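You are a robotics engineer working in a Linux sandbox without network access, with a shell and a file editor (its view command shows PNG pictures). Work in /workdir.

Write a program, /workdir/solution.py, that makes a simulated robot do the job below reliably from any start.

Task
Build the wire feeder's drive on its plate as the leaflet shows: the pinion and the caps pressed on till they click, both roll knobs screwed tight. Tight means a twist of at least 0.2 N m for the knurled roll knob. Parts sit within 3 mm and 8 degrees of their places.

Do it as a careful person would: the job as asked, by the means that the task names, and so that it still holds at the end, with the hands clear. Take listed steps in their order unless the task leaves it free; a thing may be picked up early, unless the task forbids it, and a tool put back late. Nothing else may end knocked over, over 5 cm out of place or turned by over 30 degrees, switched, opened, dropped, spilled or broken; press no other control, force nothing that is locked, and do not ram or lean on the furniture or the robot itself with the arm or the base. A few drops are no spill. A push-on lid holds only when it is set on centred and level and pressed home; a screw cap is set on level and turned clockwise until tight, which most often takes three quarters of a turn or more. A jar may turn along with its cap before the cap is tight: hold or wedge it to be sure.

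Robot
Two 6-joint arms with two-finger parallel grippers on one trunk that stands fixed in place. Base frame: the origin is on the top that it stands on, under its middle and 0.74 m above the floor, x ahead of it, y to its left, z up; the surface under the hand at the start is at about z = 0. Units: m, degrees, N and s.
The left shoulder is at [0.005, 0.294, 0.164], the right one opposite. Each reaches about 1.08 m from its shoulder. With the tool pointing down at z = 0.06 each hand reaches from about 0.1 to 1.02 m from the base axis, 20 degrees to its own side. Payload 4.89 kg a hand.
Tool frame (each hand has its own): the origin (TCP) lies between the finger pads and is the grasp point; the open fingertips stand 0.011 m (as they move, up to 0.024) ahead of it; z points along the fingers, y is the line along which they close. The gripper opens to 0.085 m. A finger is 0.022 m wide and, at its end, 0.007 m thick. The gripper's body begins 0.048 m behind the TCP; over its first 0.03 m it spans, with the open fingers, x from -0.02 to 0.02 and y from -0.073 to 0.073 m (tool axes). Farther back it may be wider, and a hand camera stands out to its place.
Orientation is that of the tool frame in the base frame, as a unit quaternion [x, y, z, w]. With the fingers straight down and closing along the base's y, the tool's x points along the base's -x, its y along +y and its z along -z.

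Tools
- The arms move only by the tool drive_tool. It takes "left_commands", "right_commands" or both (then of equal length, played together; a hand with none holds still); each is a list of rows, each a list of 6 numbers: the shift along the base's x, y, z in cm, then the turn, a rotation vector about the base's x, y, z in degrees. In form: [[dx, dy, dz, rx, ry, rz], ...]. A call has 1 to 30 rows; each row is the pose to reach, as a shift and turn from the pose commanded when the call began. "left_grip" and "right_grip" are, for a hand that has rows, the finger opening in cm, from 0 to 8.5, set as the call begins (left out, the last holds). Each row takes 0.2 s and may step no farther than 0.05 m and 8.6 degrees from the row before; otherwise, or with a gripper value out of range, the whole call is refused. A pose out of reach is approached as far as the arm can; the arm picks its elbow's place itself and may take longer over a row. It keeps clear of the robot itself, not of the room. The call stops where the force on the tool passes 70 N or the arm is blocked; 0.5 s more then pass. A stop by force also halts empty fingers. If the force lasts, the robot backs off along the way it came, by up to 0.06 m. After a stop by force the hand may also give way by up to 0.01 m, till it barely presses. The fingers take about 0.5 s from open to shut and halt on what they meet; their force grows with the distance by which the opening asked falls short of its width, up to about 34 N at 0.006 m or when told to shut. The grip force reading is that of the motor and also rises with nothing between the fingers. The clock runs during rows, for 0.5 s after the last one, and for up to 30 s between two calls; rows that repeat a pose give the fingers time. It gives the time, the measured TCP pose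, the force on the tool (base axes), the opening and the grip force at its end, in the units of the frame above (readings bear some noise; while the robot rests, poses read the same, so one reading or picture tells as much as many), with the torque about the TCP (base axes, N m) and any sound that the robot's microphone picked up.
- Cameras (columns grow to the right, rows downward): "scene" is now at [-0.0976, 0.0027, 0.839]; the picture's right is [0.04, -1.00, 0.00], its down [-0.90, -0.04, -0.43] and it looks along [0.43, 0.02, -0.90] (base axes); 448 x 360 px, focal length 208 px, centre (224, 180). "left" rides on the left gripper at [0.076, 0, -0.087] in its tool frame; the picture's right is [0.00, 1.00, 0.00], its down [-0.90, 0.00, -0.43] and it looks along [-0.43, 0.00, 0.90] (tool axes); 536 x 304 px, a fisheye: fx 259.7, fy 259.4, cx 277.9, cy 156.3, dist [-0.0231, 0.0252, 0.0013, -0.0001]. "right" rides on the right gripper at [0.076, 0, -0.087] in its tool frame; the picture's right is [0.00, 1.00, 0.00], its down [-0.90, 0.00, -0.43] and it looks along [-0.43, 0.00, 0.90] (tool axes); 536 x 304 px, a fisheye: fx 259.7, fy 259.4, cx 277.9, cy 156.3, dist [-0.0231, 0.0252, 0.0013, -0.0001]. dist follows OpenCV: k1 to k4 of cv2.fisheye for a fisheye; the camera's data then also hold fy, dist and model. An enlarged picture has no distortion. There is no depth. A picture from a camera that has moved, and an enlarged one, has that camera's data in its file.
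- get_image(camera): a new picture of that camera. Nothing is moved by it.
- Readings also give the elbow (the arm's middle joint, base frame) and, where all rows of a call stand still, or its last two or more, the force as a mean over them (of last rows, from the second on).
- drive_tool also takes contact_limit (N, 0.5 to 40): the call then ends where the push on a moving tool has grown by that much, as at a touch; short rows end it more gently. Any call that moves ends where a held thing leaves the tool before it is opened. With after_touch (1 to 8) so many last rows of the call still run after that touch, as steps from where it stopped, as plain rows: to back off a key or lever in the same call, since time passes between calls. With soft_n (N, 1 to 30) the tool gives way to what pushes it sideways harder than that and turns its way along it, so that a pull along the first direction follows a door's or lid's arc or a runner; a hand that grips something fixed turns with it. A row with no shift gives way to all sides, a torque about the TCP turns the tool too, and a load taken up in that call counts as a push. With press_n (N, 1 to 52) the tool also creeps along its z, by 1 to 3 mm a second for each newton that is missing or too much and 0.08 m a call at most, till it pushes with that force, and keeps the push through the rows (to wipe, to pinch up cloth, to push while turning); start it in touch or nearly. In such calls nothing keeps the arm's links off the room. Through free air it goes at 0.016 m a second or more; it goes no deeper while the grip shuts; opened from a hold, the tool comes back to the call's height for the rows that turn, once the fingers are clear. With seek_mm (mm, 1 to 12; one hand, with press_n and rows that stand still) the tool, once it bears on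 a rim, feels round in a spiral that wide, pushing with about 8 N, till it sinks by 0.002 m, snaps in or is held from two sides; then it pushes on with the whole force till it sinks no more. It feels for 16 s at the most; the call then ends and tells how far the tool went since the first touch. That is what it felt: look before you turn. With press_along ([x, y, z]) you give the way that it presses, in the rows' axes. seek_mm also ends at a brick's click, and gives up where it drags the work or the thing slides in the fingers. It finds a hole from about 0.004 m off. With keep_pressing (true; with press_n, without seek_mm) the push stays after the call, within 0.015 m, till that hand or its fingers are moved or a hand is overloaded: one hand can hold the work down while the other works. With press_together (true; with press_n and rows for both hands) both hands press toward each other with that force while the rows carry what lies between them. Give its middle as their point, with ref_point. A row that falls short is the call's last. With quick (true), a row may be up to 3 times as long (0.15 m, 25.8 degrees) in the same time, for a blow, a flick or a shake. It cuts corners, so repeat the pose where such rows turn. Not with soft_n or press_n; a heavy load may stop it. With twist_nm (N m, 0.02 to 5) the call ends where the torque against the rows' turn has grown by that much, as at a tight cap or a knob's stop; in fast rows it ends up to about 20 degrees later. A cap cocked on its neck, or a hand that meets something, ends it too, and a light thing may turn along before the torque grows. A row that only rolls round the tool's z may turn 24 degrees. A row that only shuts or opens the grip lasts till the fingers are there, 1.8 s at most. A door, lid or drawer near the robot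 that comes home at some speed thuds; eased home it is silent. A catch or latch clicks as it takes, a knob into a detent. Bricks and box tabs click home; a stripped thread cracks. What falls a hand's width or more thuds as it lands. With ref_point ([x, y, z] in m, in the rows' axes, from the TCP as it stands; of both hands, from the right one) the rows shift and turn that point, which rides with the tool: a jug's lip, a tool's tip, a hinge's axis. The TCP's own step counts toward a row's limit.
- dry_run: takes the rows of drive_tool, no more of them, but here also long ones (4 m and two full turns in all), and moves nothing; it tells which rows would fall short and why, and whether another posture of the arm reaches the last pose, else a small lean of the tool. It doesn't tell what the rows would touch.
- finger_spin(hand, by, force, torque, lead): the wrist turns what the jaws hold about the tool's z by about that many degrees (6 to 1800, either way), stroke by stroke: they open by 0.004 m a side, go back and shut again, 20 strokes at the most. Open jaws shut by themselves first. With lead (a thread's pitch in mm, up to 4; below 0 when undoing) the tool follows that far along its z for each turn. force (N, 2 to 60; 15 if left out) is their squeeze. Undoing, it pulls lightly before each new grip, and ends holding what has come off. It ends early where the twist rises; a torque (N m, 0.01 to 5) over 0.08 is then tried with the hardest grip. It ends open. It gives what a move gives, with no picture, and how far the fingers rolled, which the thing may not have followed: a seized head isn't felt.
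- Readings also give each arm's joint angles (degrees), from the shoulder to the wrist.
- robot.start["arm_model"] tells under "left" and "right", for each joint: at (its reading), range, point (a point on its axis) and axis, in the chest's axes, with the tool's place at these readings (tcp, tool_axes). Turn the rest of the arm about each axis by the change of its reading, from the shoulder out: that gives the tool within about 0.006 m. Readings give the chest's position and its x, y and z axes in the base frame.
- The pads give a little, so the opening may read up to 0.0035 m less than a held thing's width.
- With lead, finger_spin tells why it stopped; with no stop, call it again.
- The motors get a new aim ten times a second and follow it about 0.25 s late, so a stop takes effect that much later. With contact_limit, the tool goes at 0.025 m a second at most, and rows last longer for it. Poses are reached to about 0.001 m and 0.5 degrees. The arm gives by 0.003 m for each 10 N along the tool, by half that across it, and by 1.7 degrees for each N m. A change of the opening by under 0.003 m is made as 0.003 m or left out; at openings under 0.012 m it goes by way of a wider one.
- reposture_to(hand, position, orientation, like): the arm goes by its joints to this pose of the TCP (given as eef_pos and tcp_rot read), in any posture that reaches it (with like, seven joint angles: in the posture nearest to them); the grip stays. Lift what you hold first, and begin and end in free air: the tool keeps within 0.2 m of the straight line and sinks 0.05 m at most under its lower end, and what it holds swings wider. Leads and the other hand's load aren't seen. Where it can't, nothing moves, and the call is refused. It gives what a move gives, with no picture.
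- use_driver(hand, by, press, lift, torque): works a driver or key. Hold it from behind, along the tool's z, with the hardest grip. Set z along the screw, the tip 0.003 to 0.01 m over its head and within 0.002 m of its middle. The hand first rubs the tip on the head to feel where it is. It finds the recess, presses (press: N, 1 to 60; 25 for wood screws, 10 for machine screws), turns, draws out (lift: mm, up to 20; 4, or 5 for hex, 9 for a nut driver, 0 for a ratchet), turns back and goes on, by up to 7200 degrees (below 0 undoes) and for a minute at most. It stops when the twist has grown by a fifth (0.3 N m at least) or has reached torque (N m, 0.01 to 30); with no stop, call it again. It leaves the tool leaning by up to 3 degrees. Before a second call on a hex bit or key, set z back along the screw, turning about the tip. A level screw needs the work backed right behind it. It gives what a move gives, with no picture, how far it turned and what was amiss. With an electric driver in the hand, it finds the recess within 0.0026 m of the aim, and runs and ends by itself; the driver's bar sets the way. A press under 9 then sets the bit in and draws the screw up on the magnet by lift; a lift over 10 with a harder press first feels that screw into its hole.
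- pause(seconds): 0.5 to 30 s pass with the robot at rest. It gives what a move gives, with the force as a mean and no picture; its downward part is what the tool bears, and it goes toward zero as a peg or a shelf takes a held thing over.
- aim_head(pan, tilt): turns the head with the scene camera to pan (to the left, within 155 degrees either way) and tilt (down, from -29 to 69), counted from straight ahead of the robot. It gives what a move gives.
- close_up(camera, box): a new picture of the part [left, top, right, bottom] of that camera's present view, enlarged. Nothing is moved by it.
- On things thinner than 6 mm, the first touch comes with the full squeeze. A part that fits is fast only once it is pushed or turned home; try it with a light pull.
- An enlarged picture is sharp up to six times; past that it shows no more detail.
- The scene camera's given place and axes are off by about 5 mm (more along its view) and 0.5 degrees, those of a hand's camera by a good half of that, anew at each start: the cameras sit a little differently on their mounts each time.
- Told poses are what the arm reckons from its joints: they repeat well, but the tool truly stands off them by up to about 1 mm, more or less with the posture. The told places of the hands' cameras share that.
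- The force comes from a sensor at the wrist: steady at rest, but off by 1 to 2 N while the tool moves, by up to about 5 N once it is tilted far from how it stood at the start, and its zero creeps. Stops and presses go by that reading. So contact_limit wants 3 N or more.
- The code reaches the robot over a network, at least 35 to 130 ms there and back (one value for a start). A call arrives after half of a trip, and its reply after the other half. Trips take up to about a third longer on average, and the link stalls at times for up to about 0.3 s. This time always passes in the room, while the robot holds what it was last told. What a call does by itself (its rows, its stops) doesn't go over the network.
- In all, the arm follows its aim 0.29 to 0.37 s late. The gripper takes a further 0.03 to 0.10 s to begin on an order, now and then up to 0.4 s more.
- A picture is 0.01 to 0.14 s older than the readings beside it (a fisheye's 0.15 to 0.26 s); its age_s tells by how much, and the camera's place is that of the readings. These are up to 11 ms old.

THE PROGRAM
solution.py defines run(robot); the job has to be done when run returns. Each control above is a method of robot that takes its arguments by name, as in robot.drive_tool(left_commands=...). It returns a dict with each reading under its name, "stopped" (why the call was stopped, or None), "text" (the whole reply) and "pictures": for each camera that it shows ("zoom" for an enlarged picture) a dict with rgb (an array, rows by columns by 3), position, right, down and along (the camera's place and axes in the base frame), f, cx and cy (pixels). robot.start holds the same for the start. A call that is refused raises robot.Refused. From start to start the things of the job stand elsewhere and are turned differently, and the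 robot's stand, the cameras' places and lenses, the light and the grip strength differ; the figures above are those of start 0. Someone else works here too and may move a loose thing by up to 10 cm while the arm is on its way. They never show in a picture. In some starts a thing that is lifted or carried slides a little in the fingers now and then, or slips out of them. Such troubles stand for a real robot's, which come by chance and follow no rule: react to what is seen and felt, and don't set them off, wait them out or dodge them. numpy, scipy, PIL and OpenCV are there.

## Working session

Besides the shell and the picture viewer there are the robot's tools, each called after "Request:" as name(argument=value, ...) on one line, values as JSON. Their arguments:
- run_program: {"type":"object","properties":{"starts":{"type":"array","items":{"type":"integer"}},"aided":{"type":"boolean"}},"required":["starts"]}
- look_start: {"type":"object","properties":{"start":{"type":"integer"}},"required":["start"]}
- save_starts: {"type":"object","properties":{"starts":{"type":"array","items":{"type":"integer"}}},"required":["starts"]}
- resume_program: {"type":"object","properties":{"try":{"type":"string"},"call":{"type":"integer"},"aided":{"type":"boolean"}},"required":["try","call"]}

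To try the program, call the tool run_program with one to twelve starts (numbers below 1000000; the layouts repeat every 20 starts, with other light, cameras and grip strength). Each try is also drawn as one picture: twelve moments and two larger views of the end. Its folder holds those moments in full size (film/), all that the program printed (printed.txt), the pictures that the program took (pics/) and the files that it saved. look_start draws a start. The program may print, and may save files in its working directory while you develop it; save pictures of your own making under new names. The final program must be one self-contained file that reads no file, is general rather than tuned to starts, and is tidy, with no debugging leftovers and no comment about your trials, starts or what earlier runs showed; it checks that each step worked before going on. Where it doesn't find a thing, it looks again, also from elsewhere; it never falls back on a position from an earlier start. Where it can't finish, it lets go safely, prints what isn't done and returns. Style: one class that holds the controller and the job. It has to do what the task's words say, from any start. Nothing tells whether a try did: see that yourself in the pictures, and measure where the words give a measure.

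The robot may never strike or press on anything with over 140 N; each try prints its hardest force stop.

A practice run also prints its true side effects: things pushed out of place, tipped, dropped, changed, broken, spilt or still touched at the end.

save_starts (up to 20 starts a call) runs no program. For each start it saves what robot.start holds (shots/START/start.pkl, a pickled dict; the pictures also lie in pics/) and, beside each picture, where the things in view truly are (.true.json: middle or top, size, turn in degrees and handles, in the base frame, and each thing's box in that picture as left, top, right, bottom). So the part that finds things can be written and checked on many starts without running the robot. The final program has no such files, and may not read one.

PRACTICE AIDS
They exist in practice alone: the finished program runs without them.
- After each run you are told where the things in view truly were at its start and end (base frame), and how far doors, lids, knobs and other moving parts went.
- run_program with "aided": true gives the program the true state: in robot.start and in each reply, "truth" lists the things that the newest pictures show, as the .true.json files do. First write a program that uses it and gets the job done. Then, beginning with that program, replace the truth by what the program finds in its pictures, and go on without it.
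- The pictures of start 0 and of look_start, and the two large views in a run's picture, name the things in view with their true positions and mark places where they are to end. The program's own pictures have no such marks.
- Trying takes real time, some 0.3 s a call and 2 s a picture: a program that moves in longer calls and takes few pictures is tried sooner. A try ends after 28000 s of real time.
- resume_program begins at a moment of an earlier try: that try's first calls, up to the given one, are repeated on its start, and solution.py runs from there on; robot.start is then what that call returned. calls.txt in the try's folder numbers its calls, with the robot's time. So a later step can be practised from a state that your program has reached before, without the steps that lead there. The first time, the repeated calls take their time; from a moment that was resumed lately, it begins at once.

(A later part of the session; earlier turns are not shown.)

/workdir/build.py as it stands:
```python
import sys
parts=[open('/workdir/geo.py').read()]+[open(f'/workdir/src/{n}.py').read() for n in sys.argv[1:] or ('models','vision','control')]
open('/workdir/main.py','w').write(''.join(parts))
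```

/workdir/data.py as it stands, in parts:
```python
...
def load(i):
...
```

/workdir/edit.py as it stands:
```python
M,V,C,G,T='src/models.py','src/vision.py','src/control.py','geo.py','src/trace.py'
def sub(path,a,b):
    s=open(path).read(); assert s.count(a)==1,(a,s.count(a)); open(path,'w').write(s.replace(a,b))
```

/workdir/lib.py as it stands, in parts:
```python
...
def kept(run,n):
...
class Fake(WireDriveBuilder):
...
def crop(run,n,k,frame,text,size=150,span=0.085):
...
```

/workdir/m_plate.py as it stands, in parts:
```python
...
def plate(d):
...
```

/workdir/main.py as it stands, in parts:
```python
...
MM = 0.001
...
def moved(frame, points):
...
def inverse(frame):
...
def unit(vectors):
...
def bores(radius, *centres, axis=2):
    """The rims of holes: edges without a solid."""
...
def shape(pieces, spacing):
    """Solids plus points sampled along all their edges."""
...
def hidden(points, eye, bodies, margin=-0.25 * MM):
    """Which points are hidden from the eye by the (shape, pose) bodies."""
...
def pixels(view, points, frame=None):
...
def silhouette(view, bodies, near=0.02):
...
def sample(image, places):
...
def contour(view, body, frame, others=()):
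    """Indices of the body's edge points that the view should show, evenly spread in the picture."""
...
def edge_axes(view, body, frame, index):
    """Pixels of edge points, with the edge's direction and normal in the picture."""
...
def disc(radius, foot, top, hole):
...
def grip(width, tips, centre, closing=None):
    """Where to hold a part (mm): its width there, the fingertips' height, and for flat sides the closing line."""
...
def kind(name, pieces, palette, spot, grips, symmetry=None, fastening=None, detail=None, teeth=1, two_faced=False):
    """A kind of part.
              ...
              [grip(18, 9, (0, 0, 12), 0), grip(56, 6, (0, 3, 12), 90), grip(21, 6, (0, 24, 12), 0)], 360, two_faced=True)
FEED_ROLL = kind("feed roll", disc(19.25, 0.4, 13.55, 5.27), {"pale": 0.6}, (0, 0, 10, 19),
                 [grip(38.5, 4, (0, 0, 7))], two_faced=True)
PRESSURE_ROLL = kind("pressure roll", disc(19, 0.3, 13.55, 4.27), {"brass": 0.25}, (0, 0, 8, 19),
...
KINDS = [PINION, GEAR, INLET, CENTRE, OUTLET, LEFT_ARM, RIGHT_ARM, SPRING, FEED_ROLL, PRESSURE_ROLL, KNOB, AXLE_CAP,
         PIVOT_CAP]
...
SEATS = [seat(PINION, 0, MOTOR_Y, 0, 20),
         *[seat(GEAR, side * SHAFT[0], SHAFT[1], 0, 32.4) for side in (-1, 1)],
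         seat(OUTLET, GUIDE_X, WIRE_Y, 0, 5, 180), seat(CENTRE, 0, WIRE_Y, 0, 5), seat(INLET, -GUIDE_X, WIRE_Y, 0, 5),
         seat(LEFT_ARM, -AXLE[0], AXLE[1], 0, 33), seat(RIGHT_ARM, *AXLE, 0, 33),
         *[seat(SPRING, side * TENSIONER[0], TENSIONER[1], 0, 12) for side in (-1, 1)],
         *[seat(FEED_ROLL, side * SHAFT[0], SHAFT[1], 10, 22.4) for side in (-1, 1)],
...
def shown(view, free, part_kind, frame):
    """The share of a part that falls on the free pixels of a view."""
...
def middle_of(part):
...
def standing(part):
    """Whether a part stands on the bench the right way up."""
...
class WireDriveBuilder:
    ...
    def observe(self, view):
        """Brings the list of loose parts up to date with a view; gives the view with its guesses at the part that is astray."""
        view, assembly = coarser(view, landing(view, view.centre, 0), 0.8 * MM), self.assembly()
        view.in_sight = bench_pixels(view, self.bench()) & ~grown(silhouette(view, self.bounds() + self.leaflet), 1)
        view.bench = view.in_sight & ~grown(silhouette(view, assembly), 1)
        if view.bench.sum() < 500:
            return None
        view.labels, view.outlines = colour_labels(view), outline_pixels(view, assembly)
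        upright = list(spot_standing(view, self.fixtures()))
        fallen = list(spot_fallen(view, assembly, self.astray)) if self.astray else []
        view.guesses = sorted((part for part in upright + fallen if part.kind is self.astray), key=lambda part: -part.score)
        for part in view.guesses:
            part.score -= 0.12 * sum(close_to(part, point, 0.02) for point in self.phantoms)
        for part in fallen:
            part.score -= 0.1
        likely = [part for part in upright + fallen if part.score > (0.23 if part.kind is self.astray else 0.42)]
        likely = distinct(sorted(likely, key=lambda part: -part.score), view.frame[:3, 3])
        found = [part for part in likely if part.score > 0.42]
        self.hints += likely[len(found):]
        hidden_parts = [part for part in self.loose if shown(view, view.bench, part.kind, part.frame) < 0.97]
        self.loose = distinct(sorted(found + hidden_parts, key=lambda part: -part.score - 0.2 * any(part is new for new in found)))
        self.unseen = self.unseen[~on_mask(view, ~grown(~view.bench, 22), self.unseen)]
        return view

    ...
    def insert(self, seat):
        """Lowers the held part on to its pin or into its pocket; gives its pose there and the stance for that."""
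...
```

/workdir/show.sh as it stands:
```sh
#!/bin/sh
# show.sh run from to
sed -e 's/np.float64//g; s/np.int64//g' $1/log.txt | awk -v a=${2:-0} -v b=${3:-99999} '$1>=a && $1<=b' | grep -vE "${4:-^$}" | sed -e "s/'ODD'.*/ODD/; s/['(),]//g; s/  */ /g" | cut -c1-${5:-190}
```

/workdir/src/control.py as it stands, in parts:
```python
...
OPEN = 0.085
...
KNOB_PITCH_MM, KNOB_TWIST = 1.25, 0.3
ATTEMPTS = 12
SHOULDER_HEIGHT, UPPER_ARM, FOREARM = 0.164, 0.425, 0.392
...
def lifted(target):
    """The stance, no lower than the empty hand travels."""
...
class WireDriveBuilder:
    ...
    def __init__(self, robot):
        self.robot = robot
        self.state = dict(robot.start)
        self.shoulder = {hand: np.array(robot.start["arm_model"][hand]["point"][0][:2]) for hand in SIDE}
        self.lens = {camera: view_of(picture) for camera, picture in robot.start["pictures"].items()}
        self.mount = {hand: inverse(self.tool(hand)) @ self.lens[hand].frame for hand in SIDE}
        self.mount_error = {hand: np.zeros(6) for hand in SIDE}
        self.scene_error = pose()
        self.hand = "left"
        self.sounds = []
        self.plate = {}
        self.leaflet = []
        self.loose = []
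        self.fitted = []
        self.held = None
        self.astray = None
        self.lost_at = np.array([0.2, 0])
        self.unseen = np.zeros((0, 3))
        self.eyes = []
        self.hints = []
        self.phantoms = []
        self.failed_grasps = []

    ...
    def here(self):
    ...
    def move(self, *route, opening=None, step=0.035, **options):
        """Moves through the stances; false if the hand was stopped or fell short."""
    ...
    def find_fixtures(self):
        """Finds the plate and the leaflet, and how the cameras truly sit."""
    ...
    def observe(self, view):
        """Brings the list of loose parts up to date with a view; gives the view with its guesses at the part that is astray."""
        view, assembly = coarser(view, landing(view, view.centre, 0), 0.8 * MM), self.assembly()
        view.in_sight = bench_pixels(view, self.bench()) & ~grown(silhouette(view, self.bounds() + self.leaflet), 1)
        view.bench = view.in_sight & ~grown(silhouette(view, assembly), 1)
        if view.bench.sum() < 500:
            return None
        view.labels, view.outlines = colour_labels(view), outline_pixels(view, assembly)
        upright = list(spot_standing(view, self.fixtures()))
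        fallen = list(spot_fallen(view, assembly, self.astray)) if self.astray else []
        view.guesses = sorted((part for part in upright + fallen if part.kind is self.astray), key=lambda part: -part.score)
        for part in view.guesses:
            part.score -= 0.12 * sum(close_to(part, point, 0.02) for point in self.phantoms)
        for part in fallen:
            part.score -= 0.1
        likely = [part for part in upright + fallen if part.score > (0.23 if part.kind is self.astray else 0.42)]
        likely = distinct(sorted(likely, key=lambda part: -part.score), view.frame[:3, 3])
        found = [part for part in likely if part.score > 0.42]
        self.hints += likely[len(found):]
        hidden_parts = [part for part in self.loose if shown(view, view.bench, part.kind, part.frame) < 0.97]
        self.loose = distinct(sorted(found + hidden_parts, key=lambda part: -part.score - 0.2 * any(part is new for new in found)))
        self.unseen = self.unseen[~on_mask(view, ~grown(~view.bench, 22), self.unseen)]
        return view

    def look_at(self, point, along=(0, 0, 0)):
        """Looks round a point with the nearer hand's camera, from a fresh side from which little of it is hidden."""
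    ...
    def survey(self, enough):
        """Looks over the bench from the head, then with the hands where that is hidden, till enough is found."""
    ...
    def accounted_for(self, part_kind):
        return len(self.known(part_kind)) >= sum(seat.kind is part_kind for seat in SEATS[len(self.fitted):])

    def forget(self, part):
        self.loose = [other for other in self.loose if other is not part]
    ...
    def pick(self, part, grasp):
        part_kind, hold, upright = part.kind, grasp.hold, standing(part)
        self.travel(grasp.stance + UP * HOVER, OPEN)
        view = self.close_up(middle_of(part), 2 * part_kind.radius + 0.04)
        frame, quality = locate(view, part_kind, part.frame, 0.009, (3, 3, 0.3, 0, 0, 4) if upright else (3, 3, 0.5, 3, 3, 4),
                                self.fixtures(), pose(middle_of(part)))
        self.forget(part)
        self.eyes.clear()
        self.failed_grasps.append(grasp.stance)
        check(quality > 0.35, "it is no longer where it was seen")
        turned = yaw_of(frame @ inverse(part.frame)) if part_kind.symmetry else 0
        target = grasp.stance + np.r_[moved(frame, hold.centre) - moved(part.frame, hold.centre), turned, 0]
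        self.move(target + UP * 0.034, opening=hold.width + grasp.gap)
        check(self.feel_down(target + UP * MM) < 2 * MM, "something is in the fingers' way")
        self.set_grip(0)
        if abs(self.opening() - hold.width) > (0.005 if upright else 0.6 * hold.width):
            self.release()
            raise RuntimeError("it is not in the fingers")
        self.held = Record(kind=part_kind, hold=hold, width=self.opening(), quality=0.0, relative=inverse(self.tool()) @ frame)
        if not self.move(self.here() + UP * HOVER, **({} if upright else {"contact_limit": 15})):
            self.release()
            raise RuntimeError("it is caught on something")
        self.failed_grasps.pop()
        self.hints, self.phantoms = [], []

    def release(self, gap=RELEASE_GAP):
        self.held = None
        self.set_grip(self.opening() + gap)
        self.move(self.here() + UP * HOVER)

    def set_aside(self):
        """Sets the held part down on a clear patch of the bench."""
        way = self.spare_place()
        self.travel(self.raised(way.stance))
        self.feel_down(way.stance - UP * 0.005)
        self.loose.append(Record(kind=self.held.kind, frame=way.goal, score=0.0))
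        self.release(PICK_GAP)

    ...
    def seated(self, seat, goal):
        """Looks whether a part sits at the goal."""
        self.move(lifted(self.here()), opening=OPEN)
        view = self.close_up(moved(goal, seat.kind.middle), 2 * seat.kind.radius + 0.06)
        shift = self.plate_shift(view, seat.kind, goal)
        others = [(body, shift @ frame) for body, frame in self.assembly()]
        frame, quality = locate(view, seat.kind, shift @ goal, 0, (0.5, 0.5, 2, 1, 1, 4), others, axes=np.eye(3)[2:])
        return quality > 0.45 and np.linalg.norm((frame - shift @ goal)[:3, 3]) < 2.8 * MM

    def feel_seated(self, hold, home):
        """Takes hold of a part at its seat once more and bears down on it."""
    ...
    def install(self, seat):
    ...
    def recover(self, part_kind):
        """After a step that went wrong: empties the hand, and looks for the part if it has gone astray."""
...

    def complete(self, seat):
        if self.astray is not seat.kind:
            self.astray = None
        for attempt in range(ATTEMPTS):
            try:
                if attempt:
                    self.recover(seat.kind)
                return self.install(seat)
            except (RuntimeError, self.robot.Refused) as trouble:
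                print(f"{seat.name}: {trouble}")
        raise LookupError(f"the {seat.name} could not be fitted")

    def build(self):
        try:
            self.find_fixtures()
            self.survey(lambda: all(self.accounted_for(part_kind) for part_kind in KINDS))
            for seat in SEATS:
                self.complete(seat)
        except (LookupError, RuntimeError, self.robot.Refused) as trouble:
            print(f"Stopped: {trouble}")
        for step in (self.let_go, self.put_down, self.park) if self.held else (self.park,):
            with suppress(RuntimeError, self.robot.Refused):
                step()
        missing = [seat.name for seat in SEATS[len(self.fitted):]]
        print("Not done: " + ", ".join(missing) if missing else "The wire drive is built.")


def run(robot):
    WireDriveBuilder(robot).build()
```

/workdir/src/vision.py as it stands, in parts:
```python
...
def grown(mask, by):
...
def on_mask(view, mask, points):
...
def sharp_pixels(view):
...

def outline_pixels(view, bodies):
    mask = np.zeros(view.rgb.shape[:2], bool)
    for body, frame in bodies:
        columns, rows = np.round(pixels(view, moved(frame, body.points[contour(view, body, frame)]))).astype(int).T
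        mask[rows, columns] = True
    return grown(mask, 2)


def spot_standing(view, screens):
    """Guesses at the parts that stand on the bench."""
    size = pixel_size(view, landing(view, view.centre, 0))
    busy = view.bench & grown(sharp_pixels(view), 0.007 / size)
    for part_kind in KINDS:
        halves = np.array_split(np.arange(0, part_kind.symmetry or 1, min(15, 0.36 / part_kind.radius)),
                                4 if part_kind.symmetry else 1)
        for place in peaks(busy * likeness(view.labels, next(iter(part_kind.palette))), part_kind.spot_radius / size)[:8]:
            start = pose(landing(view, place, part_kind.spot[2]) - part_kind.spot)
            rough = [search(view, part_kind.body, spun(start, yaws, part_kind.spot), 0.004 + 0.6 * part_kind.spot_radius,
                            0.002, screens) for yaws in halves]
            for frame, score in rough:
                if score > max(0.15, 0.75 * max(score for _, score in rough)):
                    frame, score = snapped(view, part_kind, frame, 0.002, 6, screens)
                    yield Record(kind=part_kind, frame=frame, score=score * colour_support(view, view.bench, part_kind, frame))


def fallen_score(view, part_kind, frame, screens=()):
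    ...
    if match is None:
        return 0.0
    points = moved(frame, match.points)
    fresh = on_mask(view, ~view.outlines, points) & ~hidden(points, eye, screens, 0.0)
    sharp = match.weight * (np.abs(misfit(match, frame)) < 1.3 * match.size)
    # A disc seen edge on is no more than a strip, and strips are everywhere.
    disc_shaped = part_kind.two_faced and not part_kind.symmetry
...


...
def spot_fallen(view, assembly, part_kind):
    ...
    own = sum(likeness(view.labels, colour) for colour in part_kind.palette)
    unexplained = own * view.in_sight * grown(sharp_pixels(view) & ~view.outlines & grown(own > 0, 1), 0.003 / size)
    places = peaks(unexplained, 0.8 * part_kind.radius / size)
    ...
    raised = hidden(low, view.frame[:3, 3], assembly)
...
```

View /workdir/tmp/a.png

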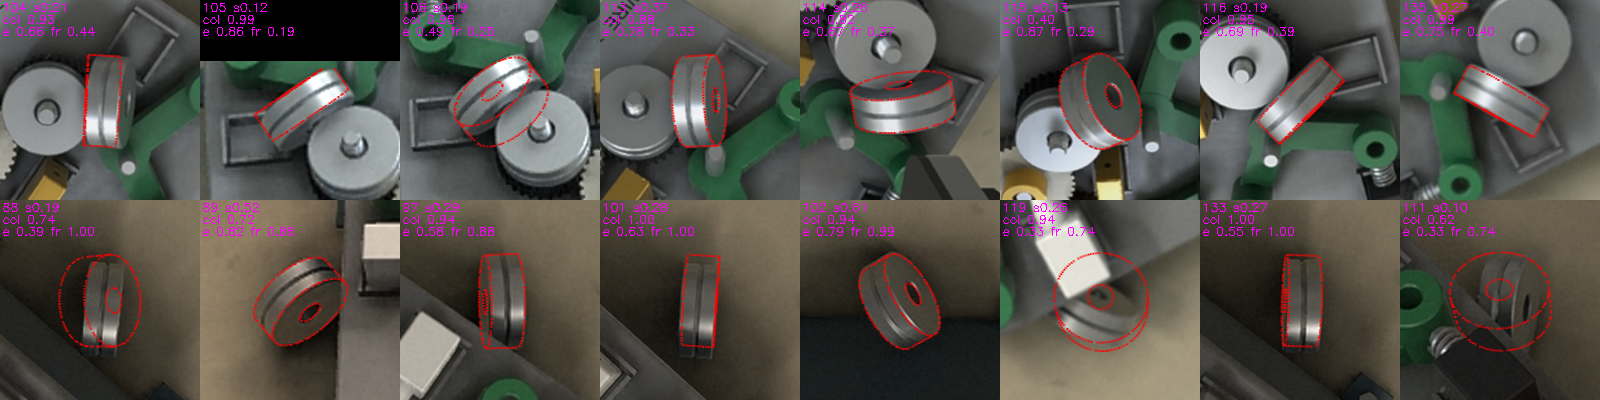

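```bash
cd /workdir && cat > tmp/groove.py <<'E'
from lib import *
k=FEED_ROLL
rows=[]
for run in ('runs/028_start101','runs/028_start106','runs/028_start107','runs/028_start104'):
  for f in sorted(glob.glob(run+'/o*_pick.jpg')+glob.glob(run+'/o*_aim.jpg')):
    n=int(os.path.basename(f)[1:4]); v,d=kept(run,n)
    if d['kind']!=k.name: continue
    fr=d['out']; eye=moved(inverse(fr),v.frame[:3,3]); a0=np.arctan2(eye[1],eye[0]); el=np.degrees(np.arctan2(np.hypot(*eye[:2])-0.019,eye[2]))
    A=a0+np.radians(np.arange(-25,26,5)); Z=np.arange(-2,16.1,0.5)
    P=np.array([[(19.25*np.cos(a),19.25*np.sin(a),z) for a in A] for z in Z])*MM
    prof=sample(v.rgb.astype(np.float32),pixels(v,moved(fr,P))).mean((1,2))
    print(run[-3:],f[-8:-4],round(el),' '.join('%3d'%p for p in prof))
print('           ',' '.join('%3.0f'%z if z%1==0 else '   ' for z in Z))
for run,n,t in (('runs/022_start17',113,(0.311,0.056,0.088)),('runs/022_start17',114,(0.311,0.056,0.088)),('runs/028_start119',102,(0.321,0.124,0.019)),('runs/028_start119',89,(0.321,0.124,0.019))):
    v,d=kept(run,n); f=Fake(d); c=f.observe(v); eye=c.frame[:3,3]
    fr=min(c.guesses,key=lambda g:np.linalg.norm(np.cross(middle_of(g)-t,unit(middle_of(g)-eye)))//0.008-g.score).frame
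    eye=moved(inverse(fr),v.frame[:3,3]); a0=np.arctan2(eye[1],eye[0]); el=np.degrees(np.arctan2(np.hypot(*eye[:2])-0.019,eye[2]))
    A=a0+np.radians(np.arange(-25,26,5))
    P=np.array([[(19.25*np.cos(a),19.25*np.sin(a),z) for a in A] for z in Z])*MM
    prof=sample(v.rgb.astype(np.float32),pixels(v,moved(fr,P))).mean((1,2))
    print(run[-3:],n,'%3d'%round(el),' '.join('%3d'%p for p in prof))
E
python tmp/groove.py
```

```text
101 pick 20 110 108 105  99  93  88 100 111 110 110 110 110 110 110 111 111 113 116 116 116 117 114 111 111 111 111 111 111 111 111 111 114 118 119 120 121 118
101 _aim 27  34  34  36  37  37  37  75  93  90  91  91  91  91  91  92  91 101 123 122 122 123 106  91  93  93  93  93  93  93  94  93 102 126 126 127 113 109
101 pick 20  67  66  64  62  58  57  62  69  71  71  72  71  71  72  72  72  76  81  82  81  81  78  74  72  73  75  75  74  75  75  75  77  82  84  83  85  93
101 _aim 26  31  32  32  32  34  50  67  70  68  68  69  69  69  69  69  72  88  97  99 100  95  76  68  69  69  69  69  69  69  70  70  83  99 100 104 131 141
106 pick 19 116 114 111 107 103 102 110 117 118 117 117 117 118 118 118 118 123 128 130 130 128 123 118 117 117 116 117 117 117 117 118 123 129 131 132 128 115
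106 _aim 26  26  27  29  31  34  53  86 103 104 103 103 103 104 104 103 110 149 191 199 199 194 159 113 104 104 104 104 104 105 105 106 139 189 200 196 150  94
106 pick 19  88  87  85  82  77  75  88  98  97  97  97  97  97  97  97  97 100 104 104 105 105 100  97  97  97  97  97  97  97  97  98 102 108 107 107 108 108
106 _aim 26  30  32  34  36  35  65 104 104 104 104 104 104 104 105 105 106 183 215 211 213 210 132 102 106 106 106 106 107 107 108 104 146 212 210 215 138  90
107 pick 19 102 100  97  94  90  88  96 104 106 106 107 107 107 107 108 108 110 114 116 115 114 112 109 108 109 109 110 110 110 110 111 114 119 121 121 121 129
107 _aim 26  34  36  37  37  40  71 106 112 111 112 113 113 112 112 112 120 171 207 206 207 202 154 115 113 114 114 114 114 115 115 114 149 204 209 206 147  96
107 pick 20  60  58  59  56  54  51  60  71  70  71  71  71  71  70  71  71  73  77  78  77  77  74  71  71  72  73  73  73  73  72  73  76  80  81  79  85 123
107 _aim 27  35  37  40  43  39  55 101 103 103 103 104 104 103 104 104 100 173 213 206 207 209 132 103 106 106 107 107 107 107 109 104 147 213 206 209 107  94
104 pick 20  95  93  89  84  77  78  98 107 107 107 107 107 107 107 107 108 101  93  94  95  97 104 108 107 107 107 107 107 106 107 107 106 104 105 106 112 131
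104 pick 21  84  82  78  73  66  67  95 107 107 107 106 107 107 107 108 108 103  98  97  96  95 104 110 109 108 109 109 109 109 109 110 110 109 110 108 119 162
104 _aim 28  46  47  47  48  48  48  48  59 101 124 124 124 124 124 124 125 124 147 217 233 232 232 199 132 124 124 124 124 124 125 125 126 184 229 232 202 119
104 pick 20  72  70  69  66  62  63  72  80  82  82  82  82  82  83  82  83  87  91  93  93  91  88  84  83  83  83  83  83  83  83  84  88  94  96  96 103 120
104 _aim 27  44  44  45  46  47  49  62  80  91  93  93  93  92  92  92  92  95 109 123 128 128 124 109  95  92  93  92  93  93  93  93  98 117 129 136 155 168
             -2      -1       0       1       2       3       4       5       6       7       8       9      10      11      12      13      14      15      16
t17 113  72  89  87  85  84 103 145 170 173 172 172 172 173 173 173 173 161 132 118 118 121 143 169 175 174 174 174 174 174 174 174 168 153 124  88  74  74  74
t17 114 106  63  67  70  71  87 119 150 166 166 166 166 166 166 166 166 164 146 122 105 103 120 152 166 166 165 165 166 165 165 166 164 140  90  47  39  40  40
119 102 116  63  68  94 108  86  74  74  75  75  75  75  75  75  75  72  63  77  89  89  87  77  73  73  73  73  73  74  74  74  76  70  41  20  19  20  21  21
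119 89 116  55  53  51  52  64  91 112 119 118 116 116 116 117 119 121 106  80  60  57  65  88 110 117 116 115 114 114 115 116 117 110  97  86  83  84  86  87
```

```bash
cd /workdir && python - <<'E'
from edit import *
sub(M,'''FEED_ROLL = kind("feed roll", disc(19.25, 0.4, 13.55, 5.27), {"pale": 0.6}, (0, 0, 10, 19),
                 [grip(38.5, 4, (0, 0, 7))], two_faced=True)''','''GROOVE = bores(19.3, (0, 0, 5.75), (0, 0, 8.25))
FEED_ROLL = kind("feed roll", disc(19.25, 0.4, 13.55, 5.27) + GROOVE, {"pale": 0.6}, (0, 0, 10, 19),
                 [grip(38.5, 4, (0, 0, 7))], two_faced=True)''')
E
python build.py; rm -f tmp/a.png; python tmp/fall2.py; time timeout 500 python tmp/fall.py "feed roll" 1
```

```text
122
true 45 >.42 26 >.23 34 time 3.0762295081967213
false [0.47 0.44 0.42 0.39 0.39 0.36 0.34 0.32 0.3  0.23 0.22 0.21 0.21 0.2
 0.2  0.2  0.2  0.19 0.19 0.19 0.19 0.18 0.18 0.18 0.17] 9
('022_start17', 104, [0.06], [[0.311, 0.056, 0.088]], 0.11)
('022_start17', 105, [0.05], [[0.311, 0.056, 0.088]], 0.42)
('022_start17', 106, [0.17], [[0.311, 0.056, 0.088]], 0.15)
('022_start17', 113, [0.33], [[0.311, 0.056, 0.088]], 0.47)
('022_start17', 114, [0.25], [[0.311, 0.056, 0.088]], 0.2)
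('022_start17', 115, [0], [[0.311, 0.056, 0.088]], 0.1)
('022_start17', 116, [0.2], [[0.311, 0.056, 0.088]], 0.39)
('022_start17', 133, [0], [[0.311, 0.056, 0.088]], 0.08)
('022_start17', 135, [0], [[0.311, 0.056, 0.088]], 0.09)
('022_start17', 136, [0], [[0.311, 0.056, 0.088]], 0.44)
('028_start119', 88, [0.37], [[0.321, 0.124, 0.019]], 0.1)
('028_start119', 97, [0.3], [[0.321, 0.124, 0.019]], 0.08)
('028_start119', 99, [0.0], [[0.321, 0.124, 0.019]], 0.19)
('028_start119', 101, [0.29], [[0.321, 0.124, 0.019]], 0.17)
('028_start119', 102, [0.3], [[0.321, 0.124, 0.019]], 0.19)
('028_start119', 105, [0], [[0.321, 0.124, 0.019]], 0.12)
('028_start119', 111, [0.09], [[0.321, 0.124, 0.019]], 0.03)
('028_start119', 119, [0.24], [[0.321, 0.124, 0.019]], 0.09)
real	3m15.302s
user	6m14.436s
sys	0m4.147s
```

View /workdir/tmp/a.png

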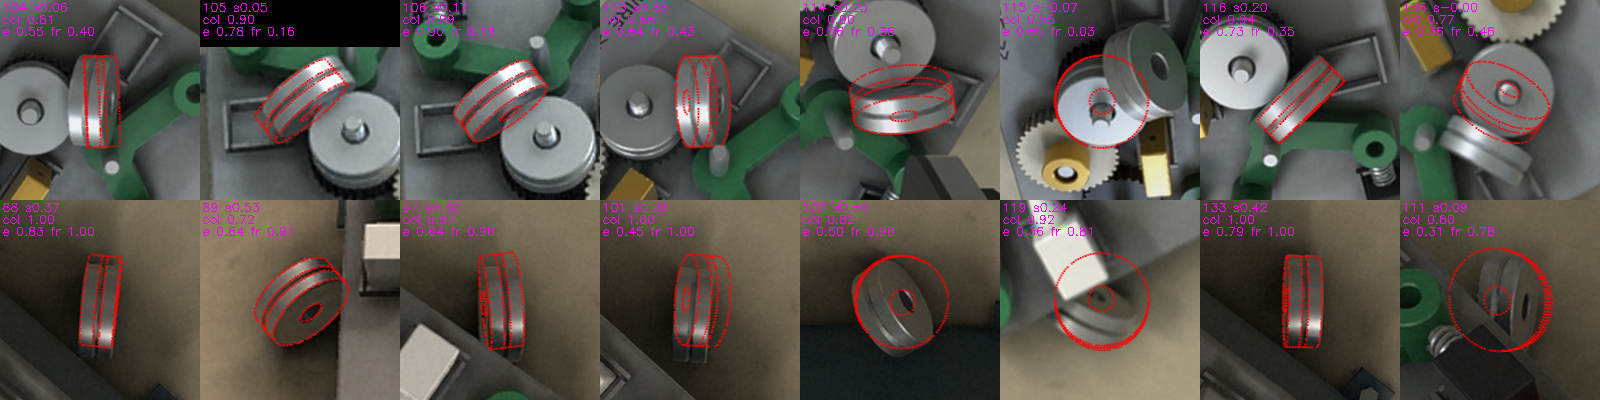

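```bash
cd /workdir && python - <<'E'
from edit import *
sub(M,'''GROOVE = bores(19.3, (0, 0, 5.75), (0, 0, 8.25))
FEED_ROLL = kind("feed roll", disc(19.25, 0.4, 13.55, 5.27) + GROOVE,''','''FEED_ROLL = kind("feed roll", disc(19.25, 0.4, 13.55, 5.27),''')
s=open('src/vision.py').read()
a=s.index('def outline_pixels'); b=s.index('def spot_standing')
s=s[:a]+'''def outline_masks(view, bodies):
    """For each of eight directions, the pixels near which an edge of the bodies runs about that way."""
    masks = np.zeros((8, *view.rgb.shape[:2]), bool)
    for body, frame in bodies:
        if len(index := contour(view, body, frame)):
            places, _, across = edge_axes(view, body, frame, index)
            masks[(direction(across) + [[-1], [0], [1]]) % 8, *np.round(places).astype(int).T[::-1]] = True
    return np.array([grown(mask, 2) for mask in masks])


def direction(across):
    return np.round(np.arctan2(*across.T) * 8 / np.pi).astype(int) % 8


'''+s[b:]
open('src/vision.py','w').write(s)
sub(V,'''    points = moved(frame, match.points)
    fresh = on_mask(view, ~view.outlines, points) & ~hidden(points, eye, screens, 0.0)
''','''    points = moved(frame, match.points)
    columns, rows = np.round(pixels(view, points)).astype(int).T
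    fresh = ~view.outlines[direction(match.across), rows, columns] & ~hidden(points, eye, screens, 0.0)
''')
sub(V,'sharp_pixels(view) & ~view.outlines & grown(own > 0, 1)','sharp_pixels(view) & ~view.outlines.any(0) & grown(own > 0, 1)')
sub(C,'outline_pixels(view, assembly)','outline_masks(view, assembly)')
E
python build.py; time timeout 500 python tmp/fall.py "feed roll" 1
```

```text
122
true 45 >.42 30 >.23 39 time 2.2754098360655735
false [0.42 0.42 0.41 0.39 0.39 0.34 0.34 0.32 0.29 0.29 0.26 0.26 0.25 0.25
 0.21 0.19 0.19 0.19 0.18 0.18 0.17 0.17 0.16 0.16 0.16] 14
('022_start17', 104, [0.24], [[0.311, 0.056, 0.088]], 0.14)
('022_start17', 114, [0.4], [[0.311, 0.056, 0.088]], 0.16)
('022_start17', 115, [0.24], [[0.311, 0.056, 0.088]], 0.19)
('022_start17', 116, [0.29], [[0.311, 0.056, 0.088]], 0.34)
('022_start17', 133, [0], [[0.311, 0.056, 0.088]], 0.06)
('022_start17', 135, [0.4], [[0.311, 0.056, 0.088]], 0.11)
('022_start17', 136, [0.25], [[0.311, 0.056, 0.088]], 0.39)
('028_start119', 88, [0.19], [[0.321, 0.124, 0.019]], 0.12)
('028_start119', 97, [0.28], [[0.321, 0.124, 0.019]], 0.12)
('028_start119', 99, [0.0], [[0.321, 0.124, 0.019]], 0.12)
('028_start119', 101, [0.28], [[0.321, 0.124, 0.019]], 0.14)
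('028_start119', 105, [0], [[0.321, 0.124, 0.019]], 0.06)
('028_start119', 111, [0.09], [[0.321, 0.124, 0.019]], 0.18)
('028_start119', 119, [0.23], [[0.321, 0.124, 0.019]], 0.11)
('028_start119', 133, [0.27], [[0.321, 0.124, 0.019]], 0.18)
real	2m23.589s
user	4m36.611s
sys	0m3.344s
```

```bash
cd /workdir && cp tmp/ex.pkl tmp/ex_old.pkl; rm -rf tmp/exc; mkdir tmp/exc; cat > tmp/fall3.py <<'E'
import sys; sys.path.insert(0,'/workdir/tmp')
from col import *
R=sorted(pickle.load(open('tmp/fall.pkl','rb')),key=lambda r:-r[4])[:14]; ims=[]
for r in R:
    run='runs/'+r[0]; v,d=kept(run,r[1]); f=Fake(d); k=f.astray; c=f.observe(v)
    g=min(c.guesses,key=lambda g:abs(g.score-r[4]))
    ims.append(crop(run,r[1],k,g.frame,'%s %d|%.2f'%(r[0],r[1],g.score),200))
cv2.imwrite('tmp/a.png',np.vstack([np.hstack(ims[:7]),np.hstack(ims[7:])]))
E
rm -f tmp/a.png; python tmp/fall3.py; (nohup python tmp/ex.py '021*' '022*' '025*' '028_start10*' '028_start119' > tmp/ex.out 2>&1 &)
```

```text
(no output)
```

View /workdir/tmp/a.png

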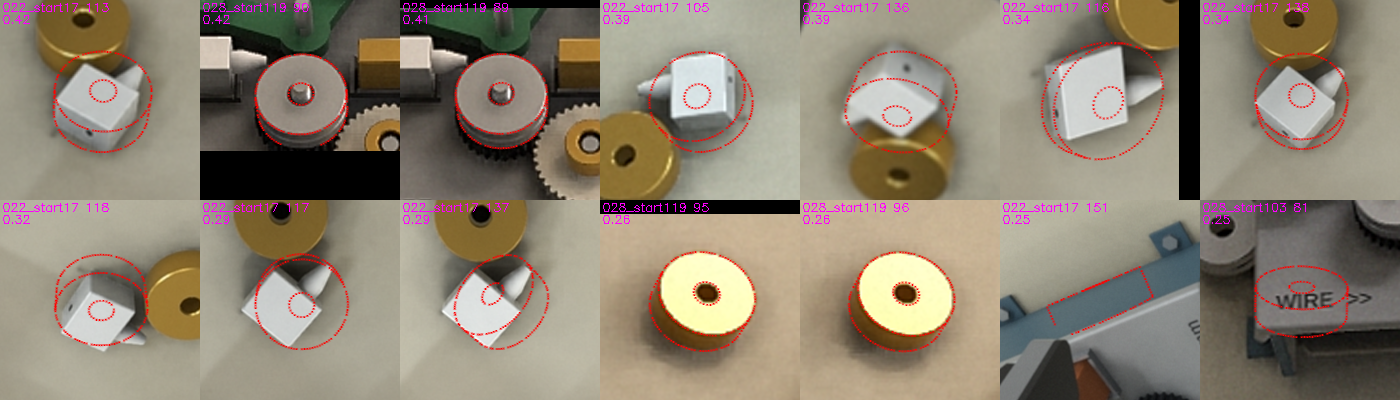

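```bash
cd /workdir && ./show.sh runs/028_start108 75 420 "reaches|observe|!! (call|travel|insert)" 200 | head -70
```

```text
 78.5 131 look_at left [100.0 -39.6 0.0] [99.7 -28.4 181.2 -85.0 -11.9] True
 83.0 141 look_at left [420.0 -39.6 0.0] [445.0 -71.2 176.9 -52.2 -28.1] True
 83.0 141 survey 20 [] cpu 10.6
 85.4 143 SEAT 0 motor pinion
 88.6 151 look_at left [326.5 144.0 10.8] [354.6 115.4 177.2 -45.8 -28.0] True
 88.6 151 find motor pinion [324.4 142.9 10.8] tilt 0.0 score 0.78 truth [0.6 0.1 0.2] 0 None
 88.6 156 plan_fitting [324.4 142.9 35.8 -60.0 0.0] 1.8 0.022 cpu 2.0
 95.2 163 locate pick o14 q 0.87 shift [0.1 -0.0 -0.0] yaw 7.4 tilt 0.0 truth [0.5 0.1 0.2] 0 None
 100.3 168 feel_down -0.8 0.0325
 103.0 172 pick 0.022
 107.6 179 let_go 
 110.4 190 look_at left [307.2 101.2 143.2] [301.2 109.1 181.4 -52.3 -12.0] True cpu 3.8
 110.4 190 recover cpu 3.8
 118.7 210 survey 19 [left pressure arm] cpu 8.2
 130.5 221 look_at left [425.2 187.3 10.8] [459.0 166.0 176.4 -32.4 -27.9] True cpu 3.7
 137.7 233 look_at left [425.2 187.3 10.8] [400.3 266.4 161.5 -72.3 11.8] True cpu 5.5
 137.7 234 examine motor pinion [421.7 185.8 22.9] tilt 40.0 score 0.85 truth [0.3 0.2 0.1] 41 None cpu 9.8
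 137.7 234 find motor pinion [421.7 185.8 22.9] tilt 40.0 score 0.85 truth [0.3 0.2 0.1] 41 None cpu 18.0
 137.7 234 plan_fitting none
 137.7 240 plan_moving [421.9 185.9 31.7 16.0 15.0] -0.2 0.047 0.01
 148.9 246 locate pick o20 q 0.95 shift [0.1 -0.3 -0.2] yaw 0.1 tilt 40.5 truth [0.2 0.5 0.3] 41 None
 152.2 249 feel_down 17.7 0.0571
 152.2 249 !! pick RuntimeError something is in the fingers way
 154.5 252 let_go 
 158.3 261 look_at left [427.2 187.3 30.9] [419.1 192.2 180.8 -32.3 -12.0] True cpu 3.3
 158.3 261 recover cpu 3.3
 165.7 277 look_at left [428.8 188.0 14.4] [460.2 265.3 160.8 -112.3 11.9] True cpu 5.1
 177.8 293 look_at left [428.8 188.0 14.4] [372.7 126.9 161.5 47.9 12.0] True cpu 3.7
 177.8 293 examine motor pinion [421.7 185.9 22.6] tilt 39.7 score 0.79 truth [0.3 0.1 0.4] 40 None cpu 9.3
 177.8 293 find motor pinion [421.7 185.9 22.6] tilt 39.7 score 0.79 truth [0.3 0.1 0.4] 40 None cpu 9.3
 177.8 293 plan_fitting none
 177.8 298 plan_moving [419.1 185.1 30.2 16.1 28.0] -0.3 0.047 0.01
 185.7 302 locate pick o24 q 0.93 shift [0.5 -0.3 -0.0] yaw -0.3 tilt 40.2 truth [-0.1 0.3 0.4] 40 None
 189.2 306 feel_down 17.2 0.0571
 189.2 306 !! pick RuntimeError something is in the fingers way
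 191.7 308 let_go 
 195.6 316 look_at left [429.2 187.4 30.7] [420.9 192.7 181.0 -32.5 -12.0] True cpu 3.6
 195.6 316 recover cpu 3.6
 203.3 329 look_at left [428.8 188.0 14.6] [460.7 266.0 161.1 -112.0 12.1] True cpu 4.9
 215.2 344 look_at left [428.8 188.0 14.6] [373.0 126.6 160.9 47.9 11.8] True cpu 3.7
 215.2 345 examine motor pinion [421.8 185.8 22.8] tilt 39.2 score 0.8 truth [1.2 0.2 0.2] 39 None cpu 9.1
 215.2 345 find motor pinion [421.8 185.8 22.8] tilt 39.2 score 0.8 truth [1.2 0.2 0.2] 39 None cpu 9.1
 215.2 345 plan_fitting none
 215.2 349 plan_moving [425.4 186.8 32.0 15.3 0.0] -0.6 0.047 0.01
 222.7 353 locate pick o28 q 0.92 shift [-0.2 0.0 0.0] yaw -0.0 tilt 39.2 truth [1.4 0.2 0.2] 39 None
 226.0 357 feel_down 19.2 0.0571
 226.0 357 !! pick RuntimeError something is in the fingers way
 228.3 359 let_go 
 232.0 369 look_at left [424.9 186.8 32.2] [416.3 192.8 181.8 -32.0 -12.0] True cpu 3.4
 232.0 369 recover cpu 3.4
 239.6 381 look_at left [428.7 188.0 14.5] [459.9 264.5 160.8 -112.4 11.9] True cpu 4.7
 251.2 395 look_at left [428.7 188.0 14.5] [373.0 125.9 161.0 47.5 12.0] True cpu 3.6
 251.2 396 examine motor pinion [421.7 185.7 22.4] tilt 39.0 score 0.79 truth [1.3 0.3 0.6] 39 None cpu 8.7
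 251.2 396 find motor pinion [421.7 185.7 22.4] tilt 39.0 score 0.79 truth [1.3 0.3 0.6] 39 None cpu 8.7
 251.2 396 plan_fitting none
 251.2 399 plan_moving [403.1 180.6 42.6 15.5 45.0] -1.2 0.022 0.01
 259.2 404 locate pick o32 q 0.87 shift [1.0 0.4 0.3] yaw -0.2 tilt 39.8 truth [0.5 -0.2 0.4] 39 None
 263.6 408 feel_down -0.4 0.0325
 267.7 416 pick 0.0212
 267.7 417 spare_place [518.7 419.2 39.3 20.0 4.9] 0.7
 275.1 429 feel_down 4.7 0.0212
 277.8 432 set_aside [518.3 419.4 84.0 19.7 5.0]
 281.1 439 look_at left [520.0 420.0 11.1] [509.8 419.9 180.9 0.2 -12.2] True cpu 2.0
 286.7 448 look_at left [520.0 420.0 11.1] [609.7 420.6 157.8 0.3 -44.8] True cpu 2.6
 286.7 448 examine motor pinion [519.8 419.8 10.8] tilt 0.0 score 0.85 truth [1.2 0.2 0.2] 0 None cpu 5.2
 286.7 448 find motor pinion [519.8 419.8 10.8] tilt 0.0 score 0.85 truth [1.2 0.2 0.2] 0 None cpu 5.2
 286.7 454 plan_fitting [519.8 419.8 35.8 20.0 0.0] 2.2 0.022 cpu 2.1
 296.0 459 locate pick o35 q 0.91 shift [-0.4 -0.0 -0.1] yaw -0.0 tilt 0.0 truth [1.6 0.2 0.3] 0 None
 300.4 463 feel_down -1.1 0.0325
 303.1 467 pick 0.0212
```

```bash
cd /workdir && ./show.sh runs/028_start119 0 900 "reaches|observe|!! (call|travel)" 200 | awk '/SEAT 4/{p=1} /SEAT 5/{p=0} p' | head -70;  ./show.sh runs/028_start119 0 900 "reaches" 200 | grep -B5 -A3 "no longer"
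```

```text
 276.3 411 SEAT 4 centre guide
 279.4 416 look_at right [156.9 -116.6 13.4] [153.7 -127.8 180.8 72.4 -12.2] True
 279.4 416 find centre guide [156.7 -116.4 13.4] tilt 0.0 score 0.73 truth [-0.7 -1.6 0.6] 0 178.0
 279.4 417 plan_fitting [156.7 -116.4 37.5 122.0 0.0] 3.3 0.012
 283.8 421 locate pick o32 q 0.94 shift [0.7 -0.9 0.0] yaw -1.8 tilt 0.0 truth [-1.4 -0.7 0.6] 0 179.8
 289.3 426 feel_down -1.5 0.0216
 292.0 429 !! pick RuntimeError it slipped out of the fingers
 294.8 432 let_go 
 299.3 439 look_at right [157.7 -117.6 62.0] [155.1 -128.9 181.1 72.1 -12.1] True cpu 1.5
 299.3 439 recover cpu 1.5
 303.8 446 look_at right [142.4 -134.9 10.8] [167.0 -50.0 157.9 73.8 -45.1] True cpu 1.9
 310.8 455 look_at right [142.4 -134.9 10.8] [218.5 -171.4 160.7 153.7 12.0] True cpu 1.6
 315.8 464 look_at right [142.6 -134.7 5.2] [224.5 -114.1 160.2 194.0 12.0] True cpu 1.9
 315.8 467 locate tell_up o37 q 0.87 shift [0.1 -0.4 0.0] yaw -0.1 tilt 89.3 truth [-0.7 -1.0 0.8] 90 -0.2
 315.8 467 tell_up centre guide [142.6 -134.7 5.2] tilt 89.0 score 0.96 truth [-0.6 -1.3 0.8] 90 -0.4 cpu 2.0
 315.8 467 examine centre guide [142.6 -134.7 5.2] tilt 89.0 score 0.96 truth [-0.6 -1.3 0.8] 90 -0.4 cpu 5.8
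 315.8 467 find centre guide [142.6 -134.7 5.2] tilt 89.0 score 0.96 truth [-0.6 -1.3 0.8] 90 -0.4 cpu 5.8
 315.8 467 plan_fitting none
 315.8 468 plan_moving [141.7 -136.0 26.6 57.4 0.0] -10.3 0.028 0.01
 325.5 477 locate pick o38 q 0.88 shift [1.2 0.2 -0.3] yaw -1.3 tilt 88.3 truth [-1.5 -1.7 0.9] 90 0.8
 330.3 482 feel_down -0.6 0.0384
 334.6 489 pick 0.0281
 334.6 492 spare_place [508.8 -334.7 25.1 -20.0 -65.0] 23.2
 344.3 505 feel_down 3.3 0.0281
 347.2 508 set_aside [508.5 -334.0 68.4 -20.2 -64.8]
 351.6 520 look_at right [490.4 -328.5 14.8] [478.8 -331.9 181.1 12.0 -12.1] True cpu 4.2
 360.2 534 look_at right [490.4 -328.5 14.8] [494.3 -412.7 160.2 91.8 12.0] True cpu 4.1
 367.8 551 look_at right [485.7 -323.8 4.5] [543.5 -385.3 160.3 132.5 11.8] True cpu 4.8
 367.8 557 locate tell_up o42 q 0.59 shift [-0.9 -0.7 0.1] yaw -0.7 tilt 92.0 truth [0.3 -0.6 1.3] 90 -87.8
 367.8 557 tell_up centre guide [485.7 -323.8 4.5] tilt 98.3 score 0.8 truth [-0.7 -1.2 1.5] 90 1.1 cpu 4.9
 367.8 557 examine centre guide [485.7 -323.8 4.5] tilt 98.3 score 0.8 truth [-0.7 -1.2 1.5] 90 1.1 cpu 13.5
 367.8 557 find centre guide [485.7 -323.8 4.5] tilt 98.3 score 0.8 truth [-0.7 -1.2 1.5] 90 1.1 cpu 13.5
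 367.8 557 plan_fitting none
 367.8 560 plan_moving [479.8 -321.5 25.9 -21.1 28.0] -8.4 0.028 0.01
 382.3 570 locate pick o43 q 0.61 shift [0.9 -0.6 0.3] yaw 2.5 tilt 99.2 truth [-1.4 -0.0 1.4] 90 -1.4
 387.1 575 feel_down -1.1 0.0384
 391.4 581 pick 0.0281
 391.4 581 spare_place [511.2 -335.9 20.3 -20.0 -65.0] 6.2
 400.1 593 feel_down 4.5 0.0281
 403.1 596 set_aside [511.0 -335.9 65.0 -20.0 -64.9]
 407.9 607 look_at right [490.4 -328.5 15.1] [478.8 -331.4 180.6 12.2 -11.8] True cpu 4.5
 416.8 619 look_at right [490.4 -328.5 15.1] [494.8 -413.4 160.8 91.9 11.7] True cpu 4.4
 430.1 636 look_at right [490.9 -328.7 12.9] [516.2 -248.3 160.3 -107.6 12.2] True cpu 4.4
 430.1 640 locate tell_up o47 q 0.89 shift [-0.2 -1.0 -0.0] yaw -0.1 tilt 1.0 truth [-0.9 -0.2 1.1] 0 -0.5
 430.1 640 tell_up centre guide [490.9 -328.7 12.9] tilt 1.3 score 0.77 truth [-0.9 -1.3 1.1] 0 -0.6 cpu 4.5
 430.1 640 examine centre guide [491.2 -328.7 13.3] tilt 0.0 score 0.77 truth [-1.2 -1.3 0.7] 0 -0.6 cpu 13.7
 430.1 640 find centre guide [491.2 -328.7 13.3] tilt 0.0 score 0.77 truth [-1.2 -1.3 0.7] 0 -0.6 cpu 13.7
 430.1 640 plan_fitting [491.2 -328.7 37.5 69.6 0.0] 3.2 0.012
 443.0 649 locate pick o48 q 0.89 shift [-0.6 -0.2 0.0] yaw 0.7 tilt 0.0 truth [-0.7 -1.1 0.6] 0 -1.3
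 447.9 653 feel_down -1.0 0.0223
 450.8 656 pick 0.012
 457.6 665 locate aim o49 q 0.91 shift [1.0 0.0 -2.5] yaw 0.0 tilt 0.3 truth [-1.0 -1.1 -0.2] 1 -0.0
 457.6 665 aim [310.0 2.4 103.3 90.1 0.1] 2.5
 462.9 671 feel_down 6.5 0.012
 465.3 673 call drive_tool 10 None None [310.2 1.4 105.5] [1.0 -4.0 8.3] 0.012
 467.7 676 call drive_tool 10 None None [310.2 1.4 105.5] [1.0 -4.1 7.9] 0.012
 470.1 680 locate aim o50 q 0.84 shift [-0.0 0.0 -1.2] yaw 0.0 tilt 0.4 truth [-1.6 0.7 -1.6] 1 -0.0
 470.1 680 aim [309.9 3.3 103.5 90.1 -0.1] 2.8
 472.9 682 feel_down 6.9 0.012
 483.5 697 call drive_tool 10 stopped in row 8 right hand: it sank and bears again or is held from two sides; the commanded pose is now the measured one None None [310.5 0.4 105.8] [0.4 1.3 0.6] 0.012
 485.9 700 call drive_tool 10 None None [310.6 0.6 105.6] [-1.1 -0.1 8.2] 0.012
 488.5 706 locate aim o51 q 0.84 shift [0.1 -0.0 -0.1] yaw -0.0 tilt 0.3 truth [-1.5 1.5 -2.0] 1 0.2
 488.5 706 aim [309.9 3.1 103.3 90.1 0.0] 2.6
 493.6 713 feel_down 7.0 0.012
 503.6 728 call drive_tool 10 stopped in row 8 right hand: it sank and bears again or is held from two sides; the commanded pose is now the measured one None None [309.8 2.5 106.0] [1.8 0.0 0.8] 0.012
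 505.9 731 call drive_tool 10 None None [309.9 2.5 105.9] [0.0 -1.3 8.6] 0.012
 507.1 732 !! insert RuntimeError it does not go on to its place
 509.9 738 spare_place [162.2 -9.6 37.3 60.0 0.0] 0.3
 517.1 747 feel_down 7.2 0.012
 520.0 750 set_aside [162.0 -10.0 84.8 60.0 -0.1]
 82.3 142 observe o11 20 guesses []
 82.3 142 look_at left [215.0 127.0 10.8] [233.8 91.1 176.6 -62.2 -28.1] True
 82.3 142 find motor pinion [211.7 127.9 10.8] tilt 0.0 score 0.82 truth [0.3 0.1 0.2] 0 None
 82.3 147 plan_fitting [211.7 127.9 35.8 -40.0 0.0] 2.2 0.022 cpu 2.3
 88.7 153 locate pick o12 q 0.07 shift [-3.6 -11.4 -0.0] yaw 7.5 tilt 0.0 truth [-53.1 -70.5 0.2] 0 None
 88.7 153 !! pick RuntimeError it is no longer where it was seen
 91.5 156 let_go 
 94.7 167 observe o13 20 guesses [0.68 0.63 0.7 0.58] cpu 3.6
 94.7 167 look_at left [211.6 128.2 60.8] [207.1 137.4 180.9 -62.4 -11.8] True cpu 3.7
```

```bash
cd /workdir && python - <<'E'
from edit import *
sub(C,'''        hidden_parts = [part for part in self.loose if shown(view, view.bench, part.kind, part.frame) < 0.97]
''','''        uncovered = view.bench & ~silhouette(view, [(part.kind.body, part.frame) for part in found if not standing(part)])
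        hidden_parts = [part for part in self.loose
                        if shown(view, view.bench if part.kind is self.astray else uncovered, part.kind, part.frame) < 0.97]
''')
sub(C,'''        self.fitted = []
        self.held''','''        self.fitted = []
        self.to_fit = list(SEATS)
        self.held''')
sub(C,'for seat in SEATS[len(self.fitted):])\n\n    def forget','for seat in self.to_fit)\n\n    def forget')
sub(C,'''        """Looks whether a part sits at the goal."""
        self.move(lifted(self.here()), opening=OPEN)
''','''        """Looks whether a part sits at the goal."""
''')
sub(C,'''            self.release()
        if not self.seated(seat, goal):
            self.feel_seated(hold, home)
        self.fitted.append(seat)
''','''            self.release()
        self.move(lifted(self.here()), opening=OPEN)
        if not self.seated(seat, goal):
            self.feel_seated(hold, home)
        self.to_fit.remove(seat)
        self.fitted.append(seat)

    def inspect(self):
        """Looks at the parts that only sit in a pocket; one that has been knocked out is to be fitted anew."""
        self.astray, intact = None, True
        for seat in [seat for seat in self.fitted if seat.pocketed]:
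            self.fitted.remove(seat)
            place = moved(self.plate[self.hand], seat.frame[:3, 3])
            if any(self.look_at(place) and self.seated(seat, self.plate[self.hand] @ seat.frame) for _ in range(3)):
                self.fitted.append(seat)
            else:
                print(f"{seat.name}: it has left its pocket")
                self.to_fit.insert(0, seat)
                intact = False
        return intact
''')
s=open('src/control.py').read()
a=s.index('    def complete(self'); b=s.index('        for step in (self.let_go')
s=s[:a]+'''    def complete(self, seat):
        """Fits a part, trying again after whatever goes wrong; then looks whether that has done any harm."""
        if self.astray is not seat.kind:
            self.astray = None
        for attempt in range(ATTEMPTS):
            try:
                if attempt:
                    self.recover(seat.kind)
                if seat in self.to_fit:
                    self.install(seat)
                if attempt or not self.to_fit:
                    self.inspect()
                return
            except (RuntimeError, self.robot.Refused) as trouble:
                print(f"{seat.name}: {trouble}")
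            except LookupError:
                if self.inspect():
                    raise
        raise LookupError(f"the {seat.name} could not be fitted")

    def build(self):
        try:
            self.find_fixtures()
            self.survey(lambda: all(self.accounted_for(part_kind) for part_kind in KINDS))
            for _ in range(len(SEATS) + REFITS):
                if self.to_fit:
                    self.complete(self.to_fit[0])
        except (LookupError, RuntimeError, self.robot.Refused) as trouble:
            print(f"Stopped: {trouble}")
'''+s[b:]
open('src/control.py','w').write(s)
sub(C,'''        missing = [seat.name for seat in SEATS[len(self.fitted):]]
        print("Not done: " + ", ".join(missing) if missing else "The wire drive is built.")''','''        print("Not done: " + ", ".join(seat.name for seat in self.to_fit) if self.to_fit else "The wire drive is built.")''')
sub(C,'ATTEMPTS = 12','ATTEMPTS, REFITS = 12, 4')
E
cat tmp/ex.out
```

```text
(no output)
```

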